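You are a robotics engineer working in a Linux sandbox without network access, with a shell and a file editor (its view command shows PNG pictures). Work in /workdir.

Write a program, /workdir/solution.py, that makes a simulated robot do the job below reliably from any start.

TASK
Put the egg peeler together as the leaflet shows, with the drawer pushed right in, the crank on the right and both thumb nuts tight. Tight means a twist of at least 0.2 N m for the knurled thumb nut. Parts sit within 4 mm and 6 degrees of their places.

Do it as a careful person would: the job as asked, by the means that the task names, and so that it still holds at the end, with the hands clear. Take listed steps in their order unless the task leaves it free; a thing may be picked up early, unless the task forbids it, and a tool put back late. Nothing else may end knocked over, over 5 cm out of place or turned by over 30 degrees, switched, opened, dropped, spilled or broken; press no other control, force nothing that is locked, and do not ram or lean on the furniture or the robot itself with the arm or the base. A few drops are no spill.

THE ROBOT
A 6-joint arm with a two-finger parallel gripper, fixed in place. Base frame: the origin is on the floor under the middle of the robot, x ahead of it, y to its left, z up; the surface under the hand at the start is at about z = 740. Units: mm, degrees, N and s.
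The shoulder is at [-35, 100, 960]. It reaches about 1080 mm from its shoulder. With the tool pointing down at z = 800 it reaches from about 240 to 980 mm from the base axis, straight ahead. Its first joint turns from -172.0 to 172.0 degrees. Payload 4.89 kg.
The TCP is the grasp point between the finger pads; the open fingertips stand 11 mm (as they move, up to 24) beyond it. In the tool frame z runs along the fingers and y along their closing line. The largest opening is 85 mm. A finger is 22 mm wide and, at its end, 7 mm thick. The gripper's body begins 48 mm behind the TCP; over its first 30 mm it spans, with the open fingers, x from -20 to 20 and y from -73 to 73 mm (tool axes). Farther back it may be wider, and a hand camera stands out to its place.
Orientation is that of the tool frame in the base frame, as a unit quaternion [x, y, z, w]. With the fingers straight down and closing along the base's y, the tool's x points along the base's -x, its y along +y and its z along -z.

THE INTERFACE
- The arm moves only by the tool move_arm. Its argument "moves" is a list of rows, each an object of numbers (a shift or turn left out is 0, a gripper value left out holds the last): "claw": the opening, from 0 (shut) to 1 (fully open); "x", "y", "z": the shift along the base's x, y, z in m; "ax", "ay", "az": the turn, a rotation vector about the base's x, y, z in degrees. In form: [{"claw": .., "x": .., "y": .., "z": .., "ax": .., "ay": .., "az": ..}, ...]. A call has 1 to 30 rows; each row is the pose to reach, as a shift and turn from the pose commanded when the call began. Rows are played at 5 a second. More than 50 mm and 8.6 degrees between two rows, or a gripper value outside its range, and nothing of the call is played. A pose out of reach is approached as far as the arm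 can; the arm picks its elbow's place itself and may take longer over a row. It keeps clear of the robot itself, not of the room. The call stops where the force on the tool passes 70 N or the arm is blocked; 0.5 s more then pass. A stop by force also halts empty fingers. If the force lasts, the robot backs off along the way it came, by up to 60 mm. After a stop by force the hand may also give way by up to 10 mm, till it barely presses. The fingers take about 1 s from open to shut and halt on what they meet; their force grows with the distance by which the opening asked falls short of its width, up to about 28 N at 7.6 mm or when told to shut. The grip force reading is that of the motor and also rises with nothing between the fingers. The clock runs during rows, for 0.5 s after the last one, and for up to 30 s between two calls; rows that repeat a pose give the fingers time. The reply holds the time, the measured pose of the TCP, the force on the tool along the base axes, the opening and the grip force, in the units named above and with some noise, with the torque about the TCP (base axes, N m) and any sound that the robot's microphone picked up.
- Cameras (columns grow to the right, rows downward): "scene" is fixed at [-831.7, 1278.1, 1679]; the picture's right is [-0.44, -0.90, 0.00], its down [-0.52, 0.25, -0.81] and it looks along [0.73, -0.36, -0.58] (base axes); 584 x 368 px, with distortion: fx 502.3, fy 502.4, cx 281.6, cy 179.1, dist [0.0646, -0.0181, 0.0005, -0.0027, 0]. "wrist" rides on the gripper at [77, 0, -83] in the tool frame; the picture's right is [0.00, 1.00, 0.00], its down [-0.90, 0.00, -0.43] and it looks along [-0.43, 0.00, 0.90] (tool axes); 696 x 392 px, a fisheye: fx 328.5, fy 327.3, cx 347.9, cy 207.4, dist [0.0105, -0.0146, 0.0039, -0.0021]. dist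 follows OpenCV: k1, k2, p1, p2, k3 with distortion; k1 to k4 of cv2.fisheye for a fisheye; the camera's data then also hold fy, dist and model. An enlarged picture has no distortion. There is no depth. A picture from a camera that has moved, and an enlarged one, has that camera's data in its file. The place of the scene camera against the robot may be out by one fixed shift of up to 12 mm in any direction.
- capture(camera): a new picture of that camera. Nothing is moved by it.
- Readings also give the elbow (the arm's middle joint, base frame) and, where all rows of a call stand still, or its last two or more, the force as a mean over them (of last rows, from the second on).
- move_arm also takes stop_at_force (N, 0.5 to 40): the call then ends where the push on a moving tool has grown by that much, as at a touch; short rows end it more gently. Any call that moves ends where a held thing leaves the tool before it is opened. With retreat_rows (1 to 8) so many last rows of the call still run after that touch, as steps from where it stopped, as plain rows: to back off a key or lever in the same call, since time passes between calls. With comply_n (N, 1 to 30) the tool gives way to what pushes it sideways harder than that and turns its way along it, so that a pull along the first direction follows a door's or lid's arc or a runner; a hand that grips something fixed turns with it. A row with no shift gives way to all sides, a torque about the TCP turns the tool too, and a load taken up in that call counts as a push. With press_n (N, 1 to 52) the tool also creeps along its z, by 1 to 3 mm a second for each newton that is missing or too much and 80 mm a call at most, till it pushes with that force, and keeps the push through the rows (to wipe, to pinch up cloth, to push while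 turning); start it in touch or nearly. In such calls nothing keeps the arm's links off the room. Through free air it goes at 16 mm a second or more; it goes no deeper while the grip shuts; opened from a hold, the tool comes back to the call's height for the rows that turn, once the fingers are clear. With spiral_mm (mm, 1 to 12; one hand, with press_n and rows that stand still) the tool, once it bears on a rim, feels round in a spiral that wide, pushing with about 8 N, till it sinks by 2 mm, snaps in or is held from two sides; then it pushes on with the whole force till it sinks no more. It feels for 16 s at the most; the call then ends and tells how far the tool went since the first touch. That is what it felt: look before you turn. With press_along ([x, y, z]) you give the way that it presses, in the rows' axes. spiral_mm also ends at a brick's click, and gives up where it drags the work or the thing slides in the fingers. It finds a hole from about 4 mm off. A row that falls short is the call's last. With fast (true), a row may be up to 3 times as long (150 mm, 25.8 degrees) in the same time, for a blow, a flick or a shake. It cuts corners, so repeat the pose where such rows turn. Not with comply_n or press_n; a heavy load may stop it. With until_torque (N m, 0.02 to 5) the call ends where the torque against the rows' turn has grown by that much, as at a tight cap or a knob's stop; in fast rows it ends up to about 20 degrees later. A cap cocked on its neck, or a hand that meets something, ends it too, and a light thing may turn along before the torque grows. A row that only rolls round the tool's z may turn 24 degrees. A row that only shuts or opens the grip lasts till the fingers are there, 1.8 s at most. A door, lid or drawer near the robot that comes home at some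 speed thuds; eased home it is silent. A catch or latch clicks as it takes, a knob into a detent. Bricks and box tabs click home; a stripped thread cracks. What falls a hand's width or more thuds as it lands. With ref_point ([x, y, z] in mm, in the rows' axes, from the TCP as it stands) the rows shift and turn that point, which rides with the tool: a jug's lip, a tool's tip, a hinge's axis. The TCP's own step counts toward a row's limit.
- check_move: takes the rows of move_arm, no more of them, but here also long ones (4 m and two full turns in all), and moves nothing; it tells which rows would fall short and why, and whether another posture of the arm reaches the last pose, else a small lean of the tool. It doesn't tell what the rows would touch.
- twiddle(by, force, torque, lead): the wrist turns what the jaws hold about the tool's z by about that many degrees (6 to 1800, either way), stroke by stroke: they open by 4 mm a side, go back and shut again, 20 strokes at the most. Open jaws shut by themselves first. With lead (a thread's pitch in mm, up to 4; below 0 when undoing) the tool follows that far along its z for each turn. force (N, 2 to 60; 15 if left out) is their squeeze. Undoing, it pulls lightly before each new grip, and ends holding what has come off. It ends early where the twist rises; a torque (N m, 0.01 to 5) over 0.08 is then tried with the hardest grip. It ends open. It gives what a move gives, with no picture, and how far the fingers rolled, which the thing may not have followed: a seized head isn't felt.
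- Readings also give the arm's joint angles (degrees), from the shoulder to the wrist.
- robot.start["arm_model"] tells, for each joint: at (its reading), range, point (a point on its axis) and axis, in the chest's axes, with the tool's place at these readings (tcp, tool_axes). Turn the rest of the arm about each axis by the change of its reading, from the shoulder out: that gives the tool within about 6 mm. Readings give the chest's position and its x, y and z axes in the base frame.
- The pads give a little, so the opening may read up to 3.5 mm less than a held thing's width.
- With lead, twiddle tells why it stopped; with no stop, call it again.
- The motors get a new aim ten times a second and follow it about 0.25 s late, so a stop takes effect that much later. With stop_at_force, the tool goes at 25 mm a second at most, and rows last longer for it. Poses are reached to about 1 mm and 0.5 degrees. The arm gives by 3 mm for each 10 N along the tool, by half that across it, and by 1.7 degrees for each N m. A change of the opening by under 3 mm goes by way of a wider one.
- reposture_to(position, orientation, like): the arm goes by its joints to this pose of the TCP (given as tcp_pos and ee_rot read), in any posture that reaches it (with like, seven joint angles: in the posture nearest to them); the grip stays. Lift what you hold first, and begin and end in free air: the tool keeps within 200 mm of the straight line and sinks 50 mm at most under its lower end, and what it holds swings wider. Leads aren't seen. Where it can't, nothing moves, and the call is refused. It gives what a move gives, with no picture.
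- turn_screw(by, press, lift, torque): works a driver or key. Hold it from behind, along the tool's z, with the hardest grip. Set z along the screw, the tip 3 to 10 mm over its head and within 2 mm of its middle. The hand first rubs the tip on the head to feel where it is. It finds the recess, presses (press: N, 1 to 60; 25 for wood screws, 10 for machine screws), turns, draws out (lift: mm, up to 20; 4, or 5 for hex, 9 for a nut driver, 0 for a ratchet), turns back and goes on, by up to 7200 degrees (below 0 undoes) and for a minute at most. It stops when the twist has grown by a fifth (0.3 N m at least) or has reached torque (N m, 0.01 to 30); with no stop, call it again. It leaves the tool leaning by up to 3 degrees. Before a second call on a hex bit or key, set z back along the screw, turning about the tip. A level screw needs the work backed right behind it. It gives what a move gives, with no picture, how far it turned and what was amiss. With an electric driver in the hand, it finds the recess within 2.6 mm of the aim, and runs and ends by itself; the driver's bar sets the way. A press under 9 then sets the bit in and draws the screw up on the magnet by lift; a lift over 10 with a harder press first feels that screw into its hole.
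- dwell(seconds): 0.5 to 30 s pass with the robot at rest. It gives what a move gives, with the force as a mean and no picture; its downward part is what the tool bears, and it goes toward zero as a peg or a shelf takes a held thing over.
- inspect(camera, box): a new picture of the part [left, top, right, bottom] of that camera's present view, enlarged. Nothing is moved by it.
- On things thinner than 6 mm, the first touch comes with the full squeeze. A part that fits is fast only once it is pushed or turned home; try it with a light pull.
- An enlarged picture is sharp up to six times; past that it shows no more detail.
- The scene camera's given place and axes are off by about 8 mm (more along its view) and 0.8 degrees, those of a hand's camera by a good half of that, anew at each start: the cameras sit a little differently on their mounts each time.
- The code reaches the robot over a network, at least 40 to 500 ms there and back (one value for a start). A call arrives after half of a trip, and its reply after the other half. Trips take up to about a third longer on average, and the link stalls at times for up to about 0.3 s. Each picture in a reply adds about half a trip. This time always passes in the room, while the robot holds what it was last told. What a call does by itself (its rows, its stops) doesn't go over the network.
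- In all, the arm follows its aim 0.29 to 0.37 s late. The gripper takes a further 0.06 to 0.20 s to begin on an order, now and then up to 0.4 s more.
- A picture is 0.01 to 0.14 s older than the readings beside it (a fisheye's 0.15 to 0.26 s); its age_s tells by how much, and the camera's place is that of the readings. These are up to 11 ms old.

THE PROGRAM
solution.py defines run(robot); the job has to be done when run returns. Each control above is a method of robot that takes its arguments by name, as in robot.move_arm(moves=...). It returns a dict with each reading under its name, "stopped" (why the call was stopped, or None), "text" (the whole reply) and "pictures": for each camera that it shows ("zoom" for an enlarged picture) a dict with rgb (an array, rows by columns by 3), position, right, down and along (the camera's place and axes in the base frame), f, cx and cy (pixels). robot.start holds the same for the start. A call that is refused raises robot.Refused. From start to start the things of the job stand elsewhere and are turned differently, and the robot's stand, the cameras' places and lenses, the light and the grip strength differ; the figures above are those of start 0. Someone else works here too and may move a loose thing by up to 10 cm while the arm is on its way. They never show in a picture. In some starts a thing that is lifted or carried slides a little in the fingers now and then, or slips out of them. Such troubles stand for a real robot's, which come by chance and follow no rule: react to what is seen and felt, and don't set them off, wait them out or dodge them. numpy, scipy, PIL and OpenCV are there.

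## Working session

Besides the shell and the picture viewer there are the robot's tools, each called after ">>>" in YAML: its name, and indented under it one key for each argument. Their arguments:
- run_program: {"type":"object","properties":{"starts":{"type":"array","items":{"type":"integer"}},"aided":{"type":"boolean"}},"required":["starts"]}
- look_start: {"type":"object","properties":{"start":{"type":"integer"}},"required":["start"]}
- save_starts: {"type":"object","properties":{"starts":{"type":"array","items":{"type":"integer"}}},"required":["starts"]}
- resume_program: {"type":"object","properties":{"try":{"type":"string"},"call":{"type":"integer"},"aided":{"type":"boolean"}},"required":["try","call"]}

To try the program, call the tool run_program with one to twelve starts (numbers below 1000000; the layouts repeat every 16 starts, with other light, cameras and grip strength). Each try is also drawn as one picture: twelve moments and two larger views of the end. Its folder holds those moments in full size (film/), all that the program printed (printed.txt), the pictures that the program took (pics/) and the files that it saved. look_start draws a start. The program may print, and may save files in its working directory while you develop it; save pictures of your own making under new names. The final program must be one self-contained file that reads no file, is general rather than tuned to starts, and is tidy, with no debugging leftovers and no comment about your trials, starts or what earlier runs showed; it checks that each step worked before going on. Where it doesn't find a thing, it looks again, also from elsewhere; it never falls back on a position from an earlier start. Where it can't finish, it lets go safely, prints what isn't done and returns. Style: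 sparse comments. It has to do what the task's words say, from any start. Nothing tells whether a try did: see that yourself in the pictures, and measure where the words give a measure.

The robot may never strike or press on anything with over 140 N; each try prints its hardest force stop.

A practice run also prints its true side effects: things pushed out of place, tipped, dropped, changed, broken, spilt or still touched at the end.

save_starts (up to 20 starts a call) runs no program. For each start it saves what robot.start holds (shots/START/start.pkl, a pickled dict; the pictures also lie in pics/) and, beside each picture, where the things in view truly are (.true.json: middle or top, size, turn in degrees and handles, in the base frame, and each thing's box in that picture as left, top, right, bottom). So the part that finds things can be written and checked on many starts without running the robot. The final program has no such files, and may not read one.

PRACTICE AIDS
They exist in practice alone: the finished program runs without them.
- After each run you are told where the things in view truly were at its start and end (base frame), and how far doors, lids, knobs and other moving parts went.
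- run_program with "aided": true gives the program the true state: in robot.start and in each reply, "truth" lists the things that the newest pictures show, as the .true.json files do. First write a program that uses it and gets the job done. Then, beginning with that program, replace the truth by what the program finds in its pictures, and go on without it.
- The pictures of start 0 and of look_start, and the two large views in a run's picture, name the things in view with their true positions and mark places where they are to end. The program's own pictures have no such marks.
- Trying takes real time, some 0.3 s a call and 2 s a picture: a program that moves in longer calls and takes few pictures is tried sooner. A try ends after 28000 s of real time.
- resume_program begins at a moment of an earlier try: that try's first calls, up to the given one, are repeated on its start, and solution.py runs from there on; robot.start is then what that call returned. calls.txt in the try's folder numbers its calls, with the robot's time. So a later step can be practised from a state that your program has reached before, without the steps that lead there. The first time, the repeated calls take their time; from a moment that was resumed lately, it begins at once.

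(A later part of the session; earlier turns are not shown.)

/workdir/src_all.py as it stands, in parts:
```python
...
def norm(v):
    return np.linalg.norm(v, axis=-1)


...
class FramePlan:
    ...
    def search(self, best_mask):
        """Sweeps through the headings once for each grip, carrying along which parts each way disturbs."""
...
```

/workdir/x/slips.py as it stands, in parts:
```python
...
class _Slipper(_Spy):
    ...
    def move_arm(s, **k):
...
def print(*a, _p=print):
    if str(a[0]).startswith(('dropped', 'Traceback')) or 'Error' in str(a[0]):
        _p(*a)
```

```bash
cd /workdir; for d in runs/026_*; do echo == $d; grep -E "STEP|circled|sunk" $d/log.txt | cut -c1-140 | awk '/STEP/{s=$0; p=""; next} /circled/{ if(s!=""){print s; s=""}; if(p!="")print p; print; p=""; n=1; next} { if(n){print; n=0; p=""} else p=$0 }' | cut -c12- ; done 2>&1 | head -150
```

```text
== runs/026_start110
 STEP front roller
 sunk False [-1.04  0.56 26.8 ] [-0.3  -0.34 -0.03] [3.14 1.39 2.58] [ 0.1  -0.05  0.04]
 circled 1.30 True [ 0.04 -0.6  24.01]
 sunk True [ 0.34 -1.1  22.31] [-0.1  -0.25  0.08] [ 2.6  2.8 -3.1] [ 0.1  -0.11 -0.16]
 circled 2.00 True [-1.3   0.77 21.02]
 sunk True [-2.23  1.68 19.91] [-0.14 -0.15 -0.03] [ 2.3  0.7 -1.7] [ 0.05 -0.12  0.02]
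 circled 2.70 True [-3.57  2.85 19.33]
 sunk False [-3.47  2.75  5.33] [-0.23  0.06 -0.03] [-0.16 -0.71 -0.05] [ 0.02  0.01 -0.  ]
 STEP back roller
 sunk True [-0.19  0.97 14.55] [-0.1   0.09 -0.01] [-1.2 -0.2  1. ] [-0.08  0.02 -0.02]
 circled 1.30 True [-0.11  1.03 14.75]
 sunk True [-0.48  1.57 13.95] [ 0.26  0.12 -0.01] [-2.  -2.5  1.1] [-0.07 -0.07  0.16]
 circled 2.00 True [-0.49  1.64 13.95]
 sunk True [-2.93  4.05  8.05] [0.41 0.06 0.09] [-2.5 -2.8 -0.4] [-0.11 -0.01  0.08]
 circled 2.70 True [0.57 0.55 7.65]
 sunk True [0.48 0.59 7.45] [ 0.31  0.01 -0.01] [-5.5 -5.6  0.1] [-0.21  0.12 -0.2 ]
 STEP feed spiral
 sunk True [0.21 0.59 1.76] [ 0.16 -0.35 -0.01] [ 1.2 -1.3  2.5] [-0.01  0.04  0.08]
 circled 1.30 False [ 0.43 -0.07  1.78]
 sunk False [ 0.34 -0.02  1.71] [ 0.2  -0.45 -0.01] [ 1.8  -2.62  7.99] [ 0.04  0.12 -0.03]
 circled 2.00 True [ 1.68 -0.98  1.82]
 sunk True [ 1.68 -1.06  1.84] [-0.31 -0.42  0.1 ] [ 1.2 -0.1  3.5] [-0.01  0.05 -0.04]
 circled 2.70 True [ 1.23 -0.52  1.63]
 sunk True [ 1.12 -0.46  1.62] [-0.77 -0.5  -0.  ] [-0.6 -3.4  2.7] [0.1  0.08 0.01]
 STEP right bar
 sunk True [-2.    0.22 30.37] [-0.01  0.24 -0.12] [0.9 1.3 1.6] [0.01 0.13 0.02]
 circled 1.30 False [-0.67 -0.01 28.56]
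 sunk False [-0.89 -0.09 27.11] [-0.11 -0.09  0.11] [4.65 2.15 1.48] [ 0.13  0.06 -0.1 ]
 sunk True [-0.83 -0.17 21.72] [-0.09 -0.08  0.25] [ 0.8 -0.2 -1. ] [ 0.01 -0.06  0.03]
 circled 2.00 True [-0.7  -0.27 21.02]
 sunk True [-0.05 -0.89 20.5 ] [-0.13 -0.45  0.11] [ 1.7  1.4 -0.5] [-0.01 -0.15  0.11]
 circled 2.70 True [-0.95 -0.23 19.02]
 sunk False [0.07 0.04 5.52] [-0.25 -0.26  0.49] [ 3.   -1.15  0.7 ] [ 0.04 -0.05  0.05]
 STEP left nut
 sunk False [-1.91  1.09  8.94] [0.29 0.11 0.12] [0.34 1.65 2.5 ] [ 0.01 -0.01  0.01]
 circled 1.30 False [-2.29  0.45  8.74]
 sunk True [-0.94  0.56  8.74] [0.14 0.05 0.12] [1.  1.1 0.6] [ 0.06  0.03 -0.01]
 circled 2.00 False [-0.5   0.18  7.44]
 sunk False [-0.56  0.01  5.44] [0.24 0.   0.12] [2.46 2.15 1.16] [ 0.08 -0.06  0.01]
 STEP right nut
 sunk True [0.25 0.55 3.19] [ 0.11 -0.28 -0.1 ] [ 0.5 -0.9  0.2] [ 0.01 -0.01 -0.01]
 circled 1.30 False [0.55 0.45 3.09]
 sunk True [0.55 0.45 3.09] [ 0.11 -0.28 -0.1 ] [-1.16 -0.82  9.65] [-0.04 -0.02 -0.  ]
 circled 2.00 False [1.25 1.15 3.09]
 sunk True [1.15 1.05 3.09] [ 0.11 -0.28 -0.1 ] [-0.8 -0.2  0.7] [-0.02  0.01  0.03]
 circled 2.70 True [ 0.32 -1.4   3.09]
 sunk True [ 0.02 -2.5   2.99] [ 0.22 -0.32 -0.09] [-0.7 -0.7  1.5] [0.02 0.01 0.01]
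 sunk True [-0.79 -0.96  8.72] [ 0.2  -0.11  0.22] [ 0.5 -0.8  1.6] [ 0.03 -0.04 -0.  ]
 circled 1.30 False [-0.34 -0.34  7.22]
 sunk False [-0.16 -0.29  4.42] [ 0.27 -0.26  0.22] [2.08 1.47 1.78] [-0.   -0.08  0.02]
 STEP splash guard
 sunk False [-0.26  1.73 28.68] [-0.07  0.    0.02] [-0.27 -0.67  1.02] [-0.01  0.1   0.  ]
 circled 1.30 False [ 0.77  1.12 28.91]
 sunk True [ 0.17  1.72 28.91] [-0.13 -0.15  0.01] [-0.4 -0.6  1.3] [ 0.    0.06 -0.03]
 circled 2.00 False [ 0.44  0.1  27.31]
 sunk False [ 0.1   0.43 25.02] [ 0.39 -0.17 -0.09] [-2.84 -3.04  0.69] [-0.24  0.01  0.04]
 sunk True [ 0.5   0.06 20.62] [ 0.03 -0.21 -0.09] [-0.8 -1.1 -0.2] [-0.1   0.    0.03]
 circled 2.70 True [ 0.3   0.1  19.42]
 sunk False [ 0.58 -0.85  5.52] [ 1.11 -0.11  0.02] [-3.36 -2.98  0.68] [-0.21 -0.01  0.03]
== runs/026_start111
 STEP front roller
 sunk True [ 0.88  0.1  32.04] [0.1  0.17 0.03] [-1.4 -0.3 -1.5] [-0.02 -0.03 -0.02]
 circled 1.30 True [ 0.71 -0.08 31.34]
 sunk False [ 0.68 -0.1  16.64] [0.1  0.17 0.03] [-1.2   0.16 -0.35] [-0.02 -0.06  0.06]
 STEP back roller
 sunk True [-0.81 -0.22 15.35] [ 0.1   0.01 -0.14] [-0.1 -0.4 -0.2] [-0.01  0.01  0.01]
 circled 1.30 False [-0.21 -0.42 13.45]
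 sunk False [ 0.29 -0.12 -0.85] [ 0.1   0.01 -0.14] [-0.42 -0.52 -0.71] [ 0.01  0.04 -0.01]
 STEP left bar
 sunk True [-0.43  0.55 29.55] [ 0.1  -0.31 -0.11] [ 0.5  0.4 -0.9] [ 0.01 -0.03 -0.02]
 circled 1.30 False [-0.3   0.04 28.76]
 sunk False [ 0.2   0.14 26.26] [-0.1  -0.01 -0.11] [ 0.38 -0.18 -0.06] [ 0.01 -0.01  0.  ]
 STEP right nut
 sunk True [-0.02  1.46  8.74] [ 0.11 -0.17 -0.1 ] [0.46 0.88 4.27] [-0.01  0.01 -0.02]
 circled 1.30 False [0.46 0.18 7.14]
 sunk False [0.51 1.21 3.54] [ 0.01 -0.12 -0.1 ] [-0.21 -2.36  1.15] [ 0.05  0.1  -0.05]
 circled 2.00 False [0.56 1.44 2.54]
 sunk True [0.71 0.67 0.64] [-0.1  -0.31 -0.1 ] [1.8 0.1 1.2] [ 0.08 -0.01 -0.01]
 STEP splash guard
 sunk True [ 0.57 -0.76 28.81] [-0.06 -0.13 -0.1 ] [-2.1  1.   0.7] [-0.02 -0.01  0.02]
 circled 1.30 False [ 0.15 -0.88 28.6 ]
 sunk False [ 0.53 -0.83 27.08] [-0.23 -0.43 -0.  ] [-1.    0.16  1.49] [ 0.01 -0.18  0.04]
 circled 2.00 False [-0.05 -1.18 25.8 ]
 sunk False [-0.35 -1.08 23.1 ] [-0.16 -0.08 -0.1 ] [-0.86  0.06 -0.2 ] [-0.    0.04 -0.  ]
 STEP spray pipe
 sunk True [-0.18 -0.08 13.69] [ 0.05 -0.1   0.11] [-0.59 -1.54  2.39] [-0.02 -0.02  0.04]
 circled 1.30 False [ 0.33 -0.33 12.59]
 sunk False [-0.13 -0.09 10.19] [0.02 0.01 0.11] [-0.51 -0.21  0.18] [-0.01 -0.    0.02]
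== runs/026_start112
 STEP right bar
 sunk True [-0.62 -2.42 29.82] [ 0.14 -0.18  0.11] [ 0.9 -0.9  0.6] [ 0.02 -0.01 -0.01]
 circled 1.30 False [-0.08 -2.13 29.83]
 sunk False [-0.34 -2.17 29.84] [0.21 0.03 0.26] [ 2.15 -0.86  5.06] [ 0.07  0.23 -0.08]
 circled 2.00 False [-0.66  0.17 26.89]
 sunk False [-0.69 -0.02 21.99] [-0.08 -0.11  0.11] [ 0.44 -0.99  0.24] [ 0.   -0.05 -0.03]
 STEP splash guard
 sunk False [-1.9   1.41 32.1 ] [ 0.04  0.06 -0.13] [ 0.3   0.34 -0.7 ] [-0.01 -0.11 -0.01]
 circled 1.30 False [-0.8   1.01 30.7 ]
 sunk False [-0.8   1.11 27.4 ] [ 0.04  0.06 -0.13] [-0.01  0.48 -0.49] [ 0.04 -0.03  0.05]
 STEP spray pipe
 sunk True [-0.15  1.26 15.27] [ 0.1   0.15 -0.1 ] [0.43 0.29 4.03] [ 0.06 -0.03  0.03]
 circled 1.30 False [ 0.51  1.6  14.98]
 sunk True [ 0.61  1.6  14.98] [ 0.28  0.33 -0.1 ] [-0.07 -0.19  6.72] [-0.01 -0.02  0.05]
 circled 2.00 False [ 0.94  1.23 14.07]
 sunk True [ 0.98  0.95 12.67] [0.14 0.26 0.  ] [ 1.04 -2.24  3.91] [ 0.01  0.06 -0.03]
 circled 2.70 False [ 1.94  1.72 12.07]
 sunk False [0.64 0.37 9.87] [ 0.07  0.4  -0.1 ] [0.42 0.74 0.71] [ 0.11 -0.01  0.06]
== runs/026_start113
 STEP back roller
 sunk True [ 0.21 -0.43 16.84] [0.16 0.03 0.04] [0.9  2.01 0.89] [-0.03 -0.04 -0.02]
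 circled 1.30 False [ 0.64 -0.33 16.24]
 sunk False [ 0.41 -0.13 13.64] [ 0.16  0.03 -0.07] [ 0.81  0.08 -0.13] [-0.01 -0.07 -0.01]
== runs/026_start114
 STEP back roller
 sunk True [ 0.14  0.6  14.72] [-0.1   0.06 -0.13] [ 0.8  0.4 -1.3] [-0.04  0.07  0.01]
 circled 1.30 False [ 0.56  0.06 14.12]
 sunk False [-0.32  0.99  0.92] [0.06 0.02 0.02] [ 0.07  0.32 -0.32] [0.01 0.05 0.01]
 STEP splash guard
 sunk True [-0.15 -0.31 29.19] [0.13 0.21 0.19] [-0.9  2.   2.9] [0.01 0.16 0.01]
 circled 1.30 False [-0.21  0.46 27.24]
 sunk False [ 0.32 -0.36 24.03] [0.25 0.01 0.09] [-1.22  0.54  0.12] [-0.11 -0.03  0.07]
== runs/026_start115
 STEP left bar
 sunk True [-0.27 -0.14  2.02] [ 0.15 -0.   -0.11] [0.68 0.31 6.06] [-0.01 -0.06  0.01]
 circled 1.30 False [0.76 0.04 1.93]
 sunk False [0.55 0.07 1.89] [-0.06 -0.14 -0.11] [1.86 0.43 8.94] [ 0.04 -0.23  0.  ]
 circled 2.00 False [-0.42  0.69  2.03]
 sunk True [-0.72  0.69  2.03] [ 0.09 -0.1  -0.11] [0.49 0.45 7.59] [-0.02 -0.12  0.04]
 circled 2.70 True [0.34 1.06 2.33]
 sunk True [0.14 1.16 2.23] [ 0.09 -0.1  -0.27] [-0.4 -0.6  0.6] [ 0.04  0.   -0.02]
 STEP right bar
 sunk True [ 1.78  0.18 29.35] [ 0.2  -0.03  0.04] [-1.5 -0.4  0.3] [-0.01  0.02  0.03]
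 circled 1.30 False [ 0.7  -0.97 28.55]
 sunk False [ 0.98 -0.72 27.15] [ 0.2  -0.03  0.04] [-0.8  -0.42  0.02] [-0.04 -0.01 -0.02]
 sunk True [ 1.17  0.35 21.74] [ 0.32  0.17 -0.21] [-3.24 -0.18  0.91] [-0.03 -0.01 -0.01]
 circled 2.00 False [ 1.07  0.05 20.94]
 sunk False [ 1.01 -0.05  6.38] [0.48 0.21 0.04] [-3.34  0.38  0.82] [-0.12 -0.   -0.13]
 STEP splash guard
 sunk True [ 0.03 -0.59 39.51] [-0.13  0.09 -0.02] [0.3 1.1 0.4] [ 0.08 -0.04  0.02]
 circled 1.30 False [ 0.42 -1.07 38.39]
 sunk False [ 0.23 -0.99 36.11] [-0.13  0.09 -0.02] [0.3  0.79 0.6 ] [ 0.06 -0.03 -0.01]
 sunk True [-0.52 -0.91 31.48] [-0.16  0.2  -0.13] [0.  0.  1.9] [ 0.08 -0.01  0.07]
 circled 2.00 False [ 0.17 -0.83 30.28]
 sunk False [ 0.33 -0.99 27.51] [-0.13  0.09 -0.02] [-0.76  1.18  0.61] [ 0.05 -0.1  -0.02]
 circled 2.70 False [ 0.77 -0.83 28.78]
 sunk False [ 0.13 -0.59 26.21] [-0.13  0.09 -0.02] [0.36 0.53 0.59] [ 0.06 -0.05  0.04]
 sunk False [-0.41 -0.4   8.28] [-0.37 -0.8   0.09] [1.71 0.41 5.96] [ 0.06 -0.53 -0.01]
 circled 1.60 False [ 0.41 -0.71  8.6 ]
 sunk True [-0.02 -0.55  6.34] [-0.43 -0.58 -0.02] [0.9 2.  2.9] [ 0.08 -0.08  0.01]
```

```bash
cd /workdir; cat runs/02[0-9]_*/log.txt | grep STOPPED | cut -c13-150 | sed 's/[0-9.]\+/N/g' | sort | uniq -c | sort -rn | head; python - <<'E'
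import re,glob,numpy as np
for d in sorted(glob.glob('runs/02[4-6]_*/log.txt')):
    v=[]
    for l in open(d):
        m=re.search(r'descend None \[(.*?)\]',l)
        if m: v.append(np.array(m.group(1).split(),float))
    if v:
        v=np.array(v); n=np.linalg.norm(v[:,:3],axis=1)
        print(d[5:18],len(v),np.sqrt((v**2).mean(0)).round(2),np.sort(n)[-3:].round(1))
E
```

```text
     14 STOPPED the twist at the wrist rose to the torque asked for
      6 STOPPED stopped in row N: the held thing left the tool; the commanded pose is now the measured one
025_start109/ 3 [0.17 0.3  0.35 0.18 0.07 0.22] [0.4 0.5 0.6]
026_start110/ 14 [1.66 1.77 1.54 0.21 0.17 0.17] [4.4 4.5 4.6]
026_start111/ 12 [0.59 0.63 0.5  0.14 0.15 0.16] [1.  1.3 2.4]
026_start112/ 11 [1.64 1.12 1.37 0.15 0.09 0.16] [3.  3.3 3.8]
026_start113/ 4 [0.6  0.38 0.5  0.11 0.16 0.17] [0.9 0.9 1.1]
026_start114/ 13 [0.33 0.18 0.38 0.14 0.1  0.14] [0.7 0.8 1.1]
026_start115/ 14 [0.64 0.36 0.55 0.2  0.14 0.19] [0.9 1.5 1.9]
026_start116/ 14 [0.74 0.6  0.73 0.16 0.23 0.09] [1.6 1.9 2.5]
026_start121/ 14 [0.29 0.33 0.44 0.2  0.17 0.15] [0.8 0.8 1.1]
```

```bash
cd /workdir; cp solution.py sol_026.py; cat src/a_base.py > solution.py; cat >> solution.py <<'E'


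def run(robot):
    np.set_printoptions(precision=2, suppress=True, linewidth=200)
    r = robot.start
    p0 = np.array(r['tcp_pos']); cmd = p0.copy()
    def go(d, n, **k):
        nonlocal cmd
        rows = [dict(x=d[0]*i/n/1000, y=d[1]*i/n/1000, z=d[2]*i/n/1000) for i in range(1, n+1)]
        r = robot.move_arm(moves=rows + rows[-1:]*k.pop('rest', 1), **k)
        cmd = cmd + d
        return np.array(r['tcp_pos']) - cmd, r
    go(np.array([100., 250, -50]), 8)
    out = []
    for name, d, n, k in [('fast65', 65, 2, {}), ('slow65', 65, 13, dict(stop_at_force=5)), ('slow7', 7, 7, dict(stop_at_force=5, rest=3))]:
        v = []
        for i in range(10):
            e, r = go(np.array([0, 0, d * (-1) ** (i + 1)]), n, **dict(k))
            v.append(e)
        v = np.array(v)
        print(name, 'mean', v.mean(0), 'std', v.std(0), 'max', np.abs(v).max(0))
        print('   x', v[:, 0], 'y', v[:, 1])
E
```

```text
(no output)
```

>>> run_program:
  starts: [110,114]

```text
start 110: the program ran to its end; ended at 81 s after 31 calls; force stops 0; side effects: none; picture: runs/027_start110/film.png
truly, at the start (base frame, mm): egg peeler frame middle [331.0, 700.0, 817.0], turned -47.0 degrees; shell drawer middle [168.0, 562.0, 757.0], turned -50.0 degrees; rubber roller middle [63.0, 818.0, 761.0], turned 62.0 degrees; rubber roller middle [119.0, 787.0, 761.0], turned 62.0 degrees; feed spiral with crank middle [-55.0, 898.0, 752.0], turned 33.0 degrees; bearing bar middle [558.0, 758.0, 748.0], turned -137.0 degrees; bearing bar middle [307.0, 398.0, 748.0], turned 131.0 degrees; copper spray pipe middle [493.0, 349.0, 790.0], turned 45.0 degrees; water funnel middle [366.0, 360.0, 773.0], turned -146.0 degrees; splash guard middle [558.0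, 284.0, 783.0], turned 45.0 degrees; knurled thumb nut middle [415.0, 478.0, 747.0], turned 66.0 degrees; knurled thumb nut middle [386.0, 524.0, 747.0], turned -172.0 degrees; drying stand middle [525.0, 317.0, 752.0], turned -45.0 degrees; funnel block middle [516.0, 516.0, 750.0], turned -45.0 degrees
truly, at the end (base frame, mm): egg peeler frame middle [331.0, 700.0, 817.0], turned -47.0 degrees; shell drawer middle [168.0, 562.0, 757.0], turned -50.0 degrees; rubber roller middle [63.0, 818.0, 761.0], turned 62.0 degrees; rubber roller middle [119.0, 787.0, 761.0], turned 62.0 degrees; feed spiral with crank middle [-55.0, 898.0, 752.0], turned 33.0 degrees; bearing bar middle [558.0, 758.0, 748.0], turned -137.0 degrees; bearing bar middle [307.0, 398.0, 748.0], turned 131.0 degrees; copper spray pipe middle [493.0, 349.0, 790.0], turned 45.0 degrees; water funnel middle [366.0, 360.0, 773.0], turned -146.0 degrees; splash guard middle [558.0, 284.0, 783.0], turned 45.0 degrees; knurled thumb nut middle [415.0, 478.0, 747.0], turned 66.0 degrees; knurled thumb nut middle [386.0, 524.0, 747.0], turned -172.0 degrees; funnel block middle [516.0, 516.0, 750.0], turned -45.0 degrees; drying stand middle [525.0, 317.0, 752.0], turned -45.0 degrees; blue tea mug middle [891.0, 537.0, 780.0], turned 75.0 degrees
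fast65 mean [-0.4   0.23 -0.75] std [1.18 1.33 0.87] max [2.1 3.4 2.4]
   x [-1.  -1.5 -1.1 -1.1  0.  -0.1 -0.3  1.9  1.3 -2.1] y [ 0.3  0.2  1.2  3.4 -0.5 -0.3  1.1 -1.5 -0.7 -0.9]
slow65 mean [ 0.45  0.04 -0.58] std [0.56 0.5  0.57] max [1.6 1.1 1.4]
   x [ 1.1 -0.3  1.6  0.1  0.1  0.6  0.5 -0.1  0.8  0.1] y [ 0.5 -0.6  0.2  0.6  0.   0.4 -1.1  0.1  0.3  0. ]
slow7 mean [ 0.3   0.07 -0.25] std [0.5  0.3  0.44] max [1.3 0.5 0.8]
   x [ 1.3  0.   0.1  0.5  0.8  0.5  0.5 -0.5 -0.1 -0.1] y [-0.5  0.  -0.4  0.3  0.4  0.3  0.3  0.2  0.2 -0.1]

start 114: the program ran to its end; ended at 81 s after 31 calls; force stops 0; side effects: none; picture: runs/027_start114/film.png
truly, at the start (base frame, mm): egg peeler frame middle [338.0, 764.0, 817.0], turned -104.0 degrees; shell drawer middle [109.0, 663.0, 757.0], turned 136.0 degrees; rubber roller middle [46.0, 937.0, 761.0], turned 50.0 degrees; rubber roller middle [94.0, 895.0, 761.0], turned 50.0 degrees; feed spiral with crank middle [-129.0, 946.0, 752.0], turned 64.0 degrees; bearing bar middle [266.0, 463.0, 748.0], turned -162.0 degrees; bearing bar middle [631.0, 365.0, 748.0], turned -78.0 degrees; copper spray pipe middle [424.0, 452.0, 790.0], turned 45.0 degrees; water funnel middle [453.0, 589.0, 778.0], turned -21.0 degrees; splash guard middle [489.0, 387.0, 783.0], turned 45.0 degrees; knurled thumb nut middle [283.0, 544.0, 747.0], turned 68.0 degrees; knurled thumb nut middle [366.0, 577.0, 747.0], turned -70.0 degrees; drying stand middle [456.0, 421.0, 752.0], turned -45.0 degrees; funnel block middle [453.0, 589.0, 750.0], turned -21.0 degrees
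truly, at the end (base frame, mm): egg peeler frame middle [338.0, 764.0, 817.0], turned -104.0 degrees; shell drawer middle [109.0, 663.0, 757.0], turned 136.0 degrees; rubber roller middle [46.0, 937.0, 761.0], turned 50.0 degrees; rubber roller middle [94.0, 895.0, 761.0], turned 50.0 degrees; feed spiral with crank middle [-129.0, 946.0, 752.0], turned 64.0 degrees; bearing bar middle [266.0, 463.0, 748.0], turned -162.0 degrees; bearing bar middle [631.0, 365.0, 748.0], turned -78.0 degrees; copper spray pipe middle [424.0, 452.0, 790.0], turned 45.0 degrees; water funnel middle [453.0, 589.0, 778.0], turned -21.0 degrees; splash guard middle [489.0, 387.0, 783.0], turned 45.0 degrees; knurled thumb nut middle [283.0, 544.0, 747.0], turned 68.0 degrees; knurled thumb nut middle [366.0, 577.0, 747.0], turned -70.0 degrees; funnel block middle [453.0, 589.0, 750.0], turned -21.0 degrees; drying stand middle [456.0, 421.0, 752.0], turned -45.0 degrees
fast65 mean [ 0.13 -0.17 -0.24] std [0.48 0.58 0.51] max [0.8 1.1 1.2]
   x [ 0.1 -0.5  0.6  0.7  0.6 -0.5  0.  -0.3 -0.2  0.8] y [-1.1 -0.3 -1.   0.  -0.2 -0.3  0.1 -0.3  1.   0.4]
slow65 mean [-0.16  0.22 -0.18] std [0.25 0.24 0.28] max [0.6 0.7 0.6]
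   x [-0.4 -0.6  0.  -0.2  0.  -0.4  0.2 -0.1 -0.3  0.2] y [ 0.7  0.1  0.2  0.   0.1 -0.2  0.3  0.5  0.2  0.3]
slow7 mean [-0.2   0.14  0.08] std [0.34 0.3  0.39] max [0.7 0.8 0.7]
   x [ 0.1  0.1 -0.1 -0.2 -0.4 -0.6 -0.7 -0.4 -0.3  0.5] y [ 0.3  0.1  0.  -0.2  0.3  0.   0.  -0.3  0.8  0.4]
```

```bash
cd /workdir; cat src/a_base.py > solution.py; cat >> solution.py <<'E'


def run(robot):
    np.set_printoptions(precision=2, suppress=True, linewidth=200)
    r = robot.start
    p0 = np.array(r['tcp_pos']); cmd = p0.copy()
    def go(d, n, **k):
        nonlocal cmd
        rows = [dict(x=d[0]*i/n/1000, y=d[1]*i/n/1000, z=d[2]*i/n/1000, claw=0) for i in range(1, n+1)]
        r = robot.move_arm(moves=rows + rows[-1:]*k.pop('rest', 1), **k)
        cmd = cmd + d
        return np.array(r['tcp_pos']) - cmd, r
    go(np.array([180., 450, 900]) - cmd, 8)
    go(np.array([0, 0, -120.]), 8)
    v = []
    for i in range(16):
        e, r = go(np.array([0, 0, -30.]), 10, stop_at_force=5)
        if i == 0:
            print(r['text'], r['stopped'])
        cmd[2] = r['tcp_pos'][2]
        f = r['ft_force'][2]
        e2, r = go(np.array([0, 0, 15.]), 6, rest=3)
        v.append([*e[:2], cmd[2] - 15, f, *e2])
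    print(np.array(v))
E
```

```text
(no output)
```

>>> run_program:
  starts: [110]

```text
start 110: the program crashed; ended at 0 s after 1 calls; force stops 0; side effects: none; picture: runs/028_start110/film.png
truly, at the start (base frame, mm): egg peeler frame middle [331.0, 700.0, 817.0], turned -47.0 degrees; shell drawer middle [168.0, 562.0, 757.0], turned -50.0 degrees; rubber roller middle [63.0, 818.0, 761.0], turned 62.0 degrees; rubber roller middle [119.0, 787.0, 761.0], turned 62.0 degrees; feed spiral with crank middle [-55.0, 898.0, 752.0], turned 33.0 degrees; bearing bar middle [558.0, 758.0, 748.0], turned -137.0 degrees; bearing bar middle [307.0, 398.0, 748.0], turned 131.0 degrees; copper spray pipe middle [493.0, 349.0, 790.0], turned 45.0 degrees; water funnel middle [366.0, 360.0, 773.0], turned -146.0 degrees; splash guard middle [558.0, 284.0, 783.0], turned 45.0 degrees; knurled thumb nut middle [415.0, 478.0, 747.0], turned 66.0 degrees; knurled thumb nut middle [386.0, 524.0, 747.0], turned -172.0 degrees; drying stand middle [525.0, 317.0, 752.0], turned -45.0 degrees; funnel block middle [516.0, 516.0, 750.0], turned -45.0 degrees
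truly, at the end (base frame, mm): egg peeler frame middle [331.0, 700.0, 817.0], turned -47.0 degrees; shell drawer middle [168.0, 562.0, 757.0], turned -50.0 degrees; rubber roller middle [63.0, 818.0, 761.0], turned 62.0 degrees; rubber roller middle [119.0, 787.0, 761.0], turned 62.0 degrees; feed spiral with crank middle [-55.0, 898.0, 752.0], turned 33.0 degrees; bearing bar middle [558.0, 758.0, 748.0], turned -137.0 degrees; bearing bar middle [307.0, 398.0, 748.0], turned 131.0 degrees; copper spray pipe middle [493.0, 349.0, 790.0], turned 45.0 degrees; water funnel middle [366.0, 360.0, 773.0], turned -146.0 degrees; splash guard middle [558.0, 284.0, 783.0], turned 45.0 degrees; knurled thumb nut middle [415.0, 478.0, 747.0], turned 66.0 degrees; knurled thumb nut middle [386.0, 524.0, 747.0], turned -172.0 degrees; drying stand middle [525.0, 317.0, 752.0], turned -45.0 degrees; funnel block middle [516.0, 516.0, 750.0], turned -45.0 degrees
Traceback (most recent call last):
  File "solution.py", line 116, in run
    go(np.array([180., 450, 900]) - cmd, 8)
    ~~^^^^^^^^^^^^^^^^^^^^^^^^^^^^^^^^^^^^^
  File "solution.py", line 113, in go
    r = robot.move_arm(moves=rows + rows[-1:]*k.pop('rest', 1), **k)
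Refused: row 1 steps farther than a row can; nothing moved
```

```bash
cd /workdir; sed -i 's/go(np.array(\[180., 450, 900\]) - cmd, 8)/print(cmd); go(np.array([180., 450, 1050]) - cmd, 20); go(np.array([0, 0, -150.]), 8)/' solution.py; tail -22 solution.py | head -12
```

```text
def run(robot):
    np.set_printoptions(precision=2, suppress=True, linewidth=200)
    r = robot.start
    p0 = np.array(r['tcp_pos']); cmd = p0.copy()
    def go(d, n, **k):
        nonlocal cmd
        rows = [dict(x=d[0]*i/n/1000, y=d[1]*i/n/1000, z=d[2]*i/n/1000, claw=0) for i in range(1, n+1)]
        r = robot.move_arm(moves=rows + rows[-1:]*k.pop('rest', 1), **k)
        cmd = cmd + d
        return np.array(r['tcp_pos']) - cmd, r
    print(cmd); go(np.array([180., 450, 1050]) - cmd, 20); go(np.array([0, 0, -150.]), 8)
    go(np.array([0, 0, -120.]), 8)
```

>>> run_program:
  starts: [110]
  aided: true

```text
start 110: the program ran to its end; ended at 87 s after 35 calls; force stops 0; side effects: none; picture: runs/029_start110/film.png
truly, at the start (base frame, mm): egg peeler frame middle [331.0, 700.0, 817.0], turned -47.0 degrees; shell drawer middle [168.0, 562.0, 757.0], turned -50.0 degrees; rubber roller middle [63.0, 818.0, 761.0], turned 62.0 degrees; rubber roller middle [119.0, 787.0, 761.0], turned 62.0 degrees; feed spiral with crank middle [-55.0, 898.0, 752.0], turned 33.0 degrees; bearing bar middle [558.0, 758.0, 748.0], turned -137.0 degrees; bearing bar middle [307.0, 398.0, 748.0], turned 131.0 degrees; copper spray pipe middle [493.0, 349.0, 790.0], turned 45.0 degrees; water funnel middle [366.0, 360.0, 773.0], turned -146.0 degrees; splash guard middle [558.0, 284.0, 783.0], turned 45.0 degrees; knurled thumb nut middle [415.0, 478.0, 747.0],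 turned 66.0 degrees; knurled thumb nut middle [386.0, 524.0, 747.0], turned -172.0 degrees; drying stand middle [525.0, 317.0, 752.0], turned -45.0 degrees; funnel block middle [516.0, 516.0, 750.0], turned -45.0 degrees
truly, at the end (base frame, mm): egg peeler frame middle [331.0, 700.0, 817.0], turned -47.0 degrees; shell drawer middle [169.0, 563.0, 757.0], turned -49.0 degrees; rubber roller middle [63.0, 818.0, 761.0], turned 62.0 degrees; rubber roller middle [119.0, 787.0, 761.0], turned 62.0 degrees; feed spiral with crank middle [-55.0, 898.0, 752.0], turned 33.0 degrees; bearing bar middle [558.0, 758.0, 748.0], turned -137.0 degrees; bearing bar middle [307.0, 398.0, 748.0], turned 131.0 degrees; copper spray pipe middle [493.0, 349.0, 790.0], turned 45.0 degrees; water funnel middle [366.0, 360.0, 773.0], turned -146.0 degrees; splash guard middle [558.0, 284.0, 783.0], turned 45.0 degrees; knurled thumb nut middle [415.0, 478.0, 747.0], turned 66.0 degrees; knurled thumb nut middle [386.0, 524.0, 747.0], turned -172.0 degrees; funnel block middle [516.0, 516.0, 750.0], turned -45.0 degrees; roller rest middle [91.0, 802.0, 749.0], turned -28.0 degrees; drying stand middle [525.0, 317.0, 752.0], turned -45.0 degrees
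[ 472.4  246.7 1086. ]
t: 12.4
tcp_pos: [180.2, 450.7, 763.8]
ee_rot: [0.0, 1.0, -0.001, 0.001]
ft_force: [0.2, -0.8, 0.4]
ft_torque: [0.02, -0.01, 0.02]
finger_gap: 0.0
finger_force: 30.7
joint angles: [58.5, 22.6, 0.0, 129.4, 152.0, 90.1, 58.5]
elbow: [139.2, 145.5, 1350.7]
joints allow a turn about the tool's z of: [110.0, -230.0]
chest position: [0.0, 0.0, 960.2]
chest axes: [[1.0, 0.0, 0.0], [0.0, 1.0, 0.0], [0.0, 0.0, 1.0]]
stopped in row 8: the force on the tool changed by as much as was asked; the commanded pose now lies on the row's line, as far along as the tool got stopped in row 8: the force on the tool changed by as much as was asked; the commanded pose now lies on the row's line, as far along as the tool got
[[  0.2   0.7 763.8   0.4  -0.2   0.4  -0.3]
 [  0.1  -0.3 763.8   0.8   0.5   0.1  -0.7]
 [  1.1   1.2 763.9  -0.5  -0.2   0.4  -0.5]
 [  0.8   0.4 763.7   1.    0.2  -0.2   0.3]
 [  0.6   1.2 763.9   0.7  -0.1   0.2  -1.4]
 [  0.7   0.6 764.   -0.1  -0.1   0.5  -1.3]
 [ -0.1   0.5 763.9   0.3   0.8  -0.3   0.1]
 [  0.6   0.5 763.8   0.7  -0.8  -0.4   0.2]
 [  0.5   0.7 764.1   0.3  -0.9   0.1  -0.2]
 [  0.7   0.8 763.9   1.2   0.2  -0.1  -0.6]
 [  0.3  -0.2 763.9  -0.2   0.9   0.5   0.3]
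 [  0.7   0.  764.    1.5   0.2  -0.5   0.7]
 [  0.6   0.5 764.   -0.4   0.1  -0.7  -0.3]
 [  0.1  -0.3 764.1   0.6   0.   -0.8   0. ]
 [  0.7   0.5 763.9   0.4  -0.7  -0.1  -0.1]
 [  0.   -0.2 763.8   0.8   1.5  -0.3  -0.1]]
```

```bash
cd /workdir; awk '/STEP right nut/{p=1} /STEP splash/{p=0} p' runs/026_start110/log.txt | cut -c1-190; cat runs/026_start110/printed.txt | head
```

```text
 308  893.6 STEP right nut
 308  893.6 aside thumb nut 1.19 10 24.60 10.00 10.00 [0. 0. 1.] [387.18 460.25 739.23]
 310  899.0 spot thumb nut <0.96 n105> [-0.16  0.61  0.    0.   -0.   -0.  ] #45
 312  904.2 descend None [-0.71  0.39 -0.02  0.18  0.01  0.14] [ 0.3 -0.5  0. ]
 313  906.0 grip 23.50 24.60 39.90 [-0.19  0.2   0.14]
 314  908.6 lifted 23.50 [-0.1   0.04 -0.56] [0.01 0.   0.  ]
 316  911.1 held thumb nut <0.97 n67> [-0.31  0.    0.01 -0.    0.58  0.  ] #46
 320  922.5 sunk False [ 0.95  0.15 13.89] [ 0.11 -0.28 -0.1 ] [-0.38  0.11 -0.07] [-0.05 -0.06  0.01]
 321  925.5 sunk False [-0.95  1.35  6.49] [ 0.11 -0.28 -0.1 ] [-0.4   0.03 -0.11] [-0.02 -0.01  0.02]
 322  927.5 sunk True [0.25 0.55 3.19] [ 0.11 -0.28 -0.1 ] [ 0.5 -0.9  0.2] [ 0.01 -0.01 -0.01]
 323  930.2 circled 1.30 False [0.55 0.45 3.09]
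 324  931.6 sunk True [0.55 0.45 3.09] [ 0.11 -0.28 -0.1 ] [-1.16 -0.82  9.65] [-0.04 -0.02 -0.  ]
 325  935.0 circled 2.00 False [1.25 1.15 3.09]
 326  936.3 sunk True [1.15 1.05 3.09] [ 0.11 -0.28 -0.1 ] [-0.8 -0.2  0.7] [-0.02  0.01  0.03]
 327  939.7 circled 2.70 True [ 0.32 -1.4   3.09]
 328  941.0 sunk True [ 0.02 -2.5   2.99] [ 0.22 -0.32 -0.09] [-0.7 -0.7  1.5] [0.02 0.01 0.01]
 330  944.4 take thumb nut 0.26 0 [45. -0.  0.] [42.96 -0.02  0.01]
 332  947.1 spot thumb nut <0.96 n105> [-3.2  -1.73  0.   -0.   -0.    0.  ] #47
 334  952.4 descend None [-0.85  1.62  0.84 -0.11 -0.04  0.08] [ 0.   0.2 -0.4]
 335  954.2 grip 23.40 24.60 39.50 [0.02 0.11 0.17]
 336  956.8 lifted 23.40 [-0.21  0.19 -0.37] [-0.01  0.01  0.01]
 338  959.6 held thumb nut <0.99 n67> [-0.15 -0.   -0.02 -0.   -0.05 -0.  ] #48
 338  959.6 frame <0.80 n459> [-0.23  0.1  -0.    0.   -0.    0.11] #49
 341  964.5 sunk False [-1.79 -0.36 12.32] [ 0.2  -0.11  0.22] [ 0.48 -0.31  0.6 ] [0.01 0.01 0.01]
 342  967.0 sunk True [-0.79 -0.96  8.72] [ 0.2  -0.11  0.22] [ 0.5 -0.8  1.6] [ 0.03 -0.04 -0.  ]
 343  969.7 circled 1.30 False [-0.34 -0.34  7.22]
 344  971.9 sunk False [-0.16 -0.29  4.42] [ 0.27 -0.26  0.22] [2.08 1.47 1.78] [-0.   -0.08  0.02]
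 345  973.6 sunk True [-0.47 -0.11  0.62] [ 0.1  -0.07  0.22] [ 1.2 -1.2  1.5] [ 0.08 -0.02  0.01]
 350 1045.7 twiddle [-0.02  0.97  1.54] 0.80 0]] | fingers rolled: 1040.0 | strokes: 7
 352 1116.2 twiddle [ 1.   -0.27  5.14] 0.69 0]] | fingers rolled: 1040.0 | strokes: 7
 354 1136.9 STOPPED the twist at the wrist rose to the torque asked for
 354 1136.9 twiddle [0.3  0.18 4.74] 0.11 0]] | fingers rolled: 97.0 | strokes: 3 | stopped: the twist at the wrist rose to the torque asked for
 360 1145.0 confirm thumb nut <0.96 n210> [-0.55 -0.14  0.12  0.98  0.27  0.  ] 0.68 #50
 360 1145.0   second #51
front roller: the rubber roller does not sit in its place
left bar: the fingers missed the bearing bar
The egg peeler is put together.
```

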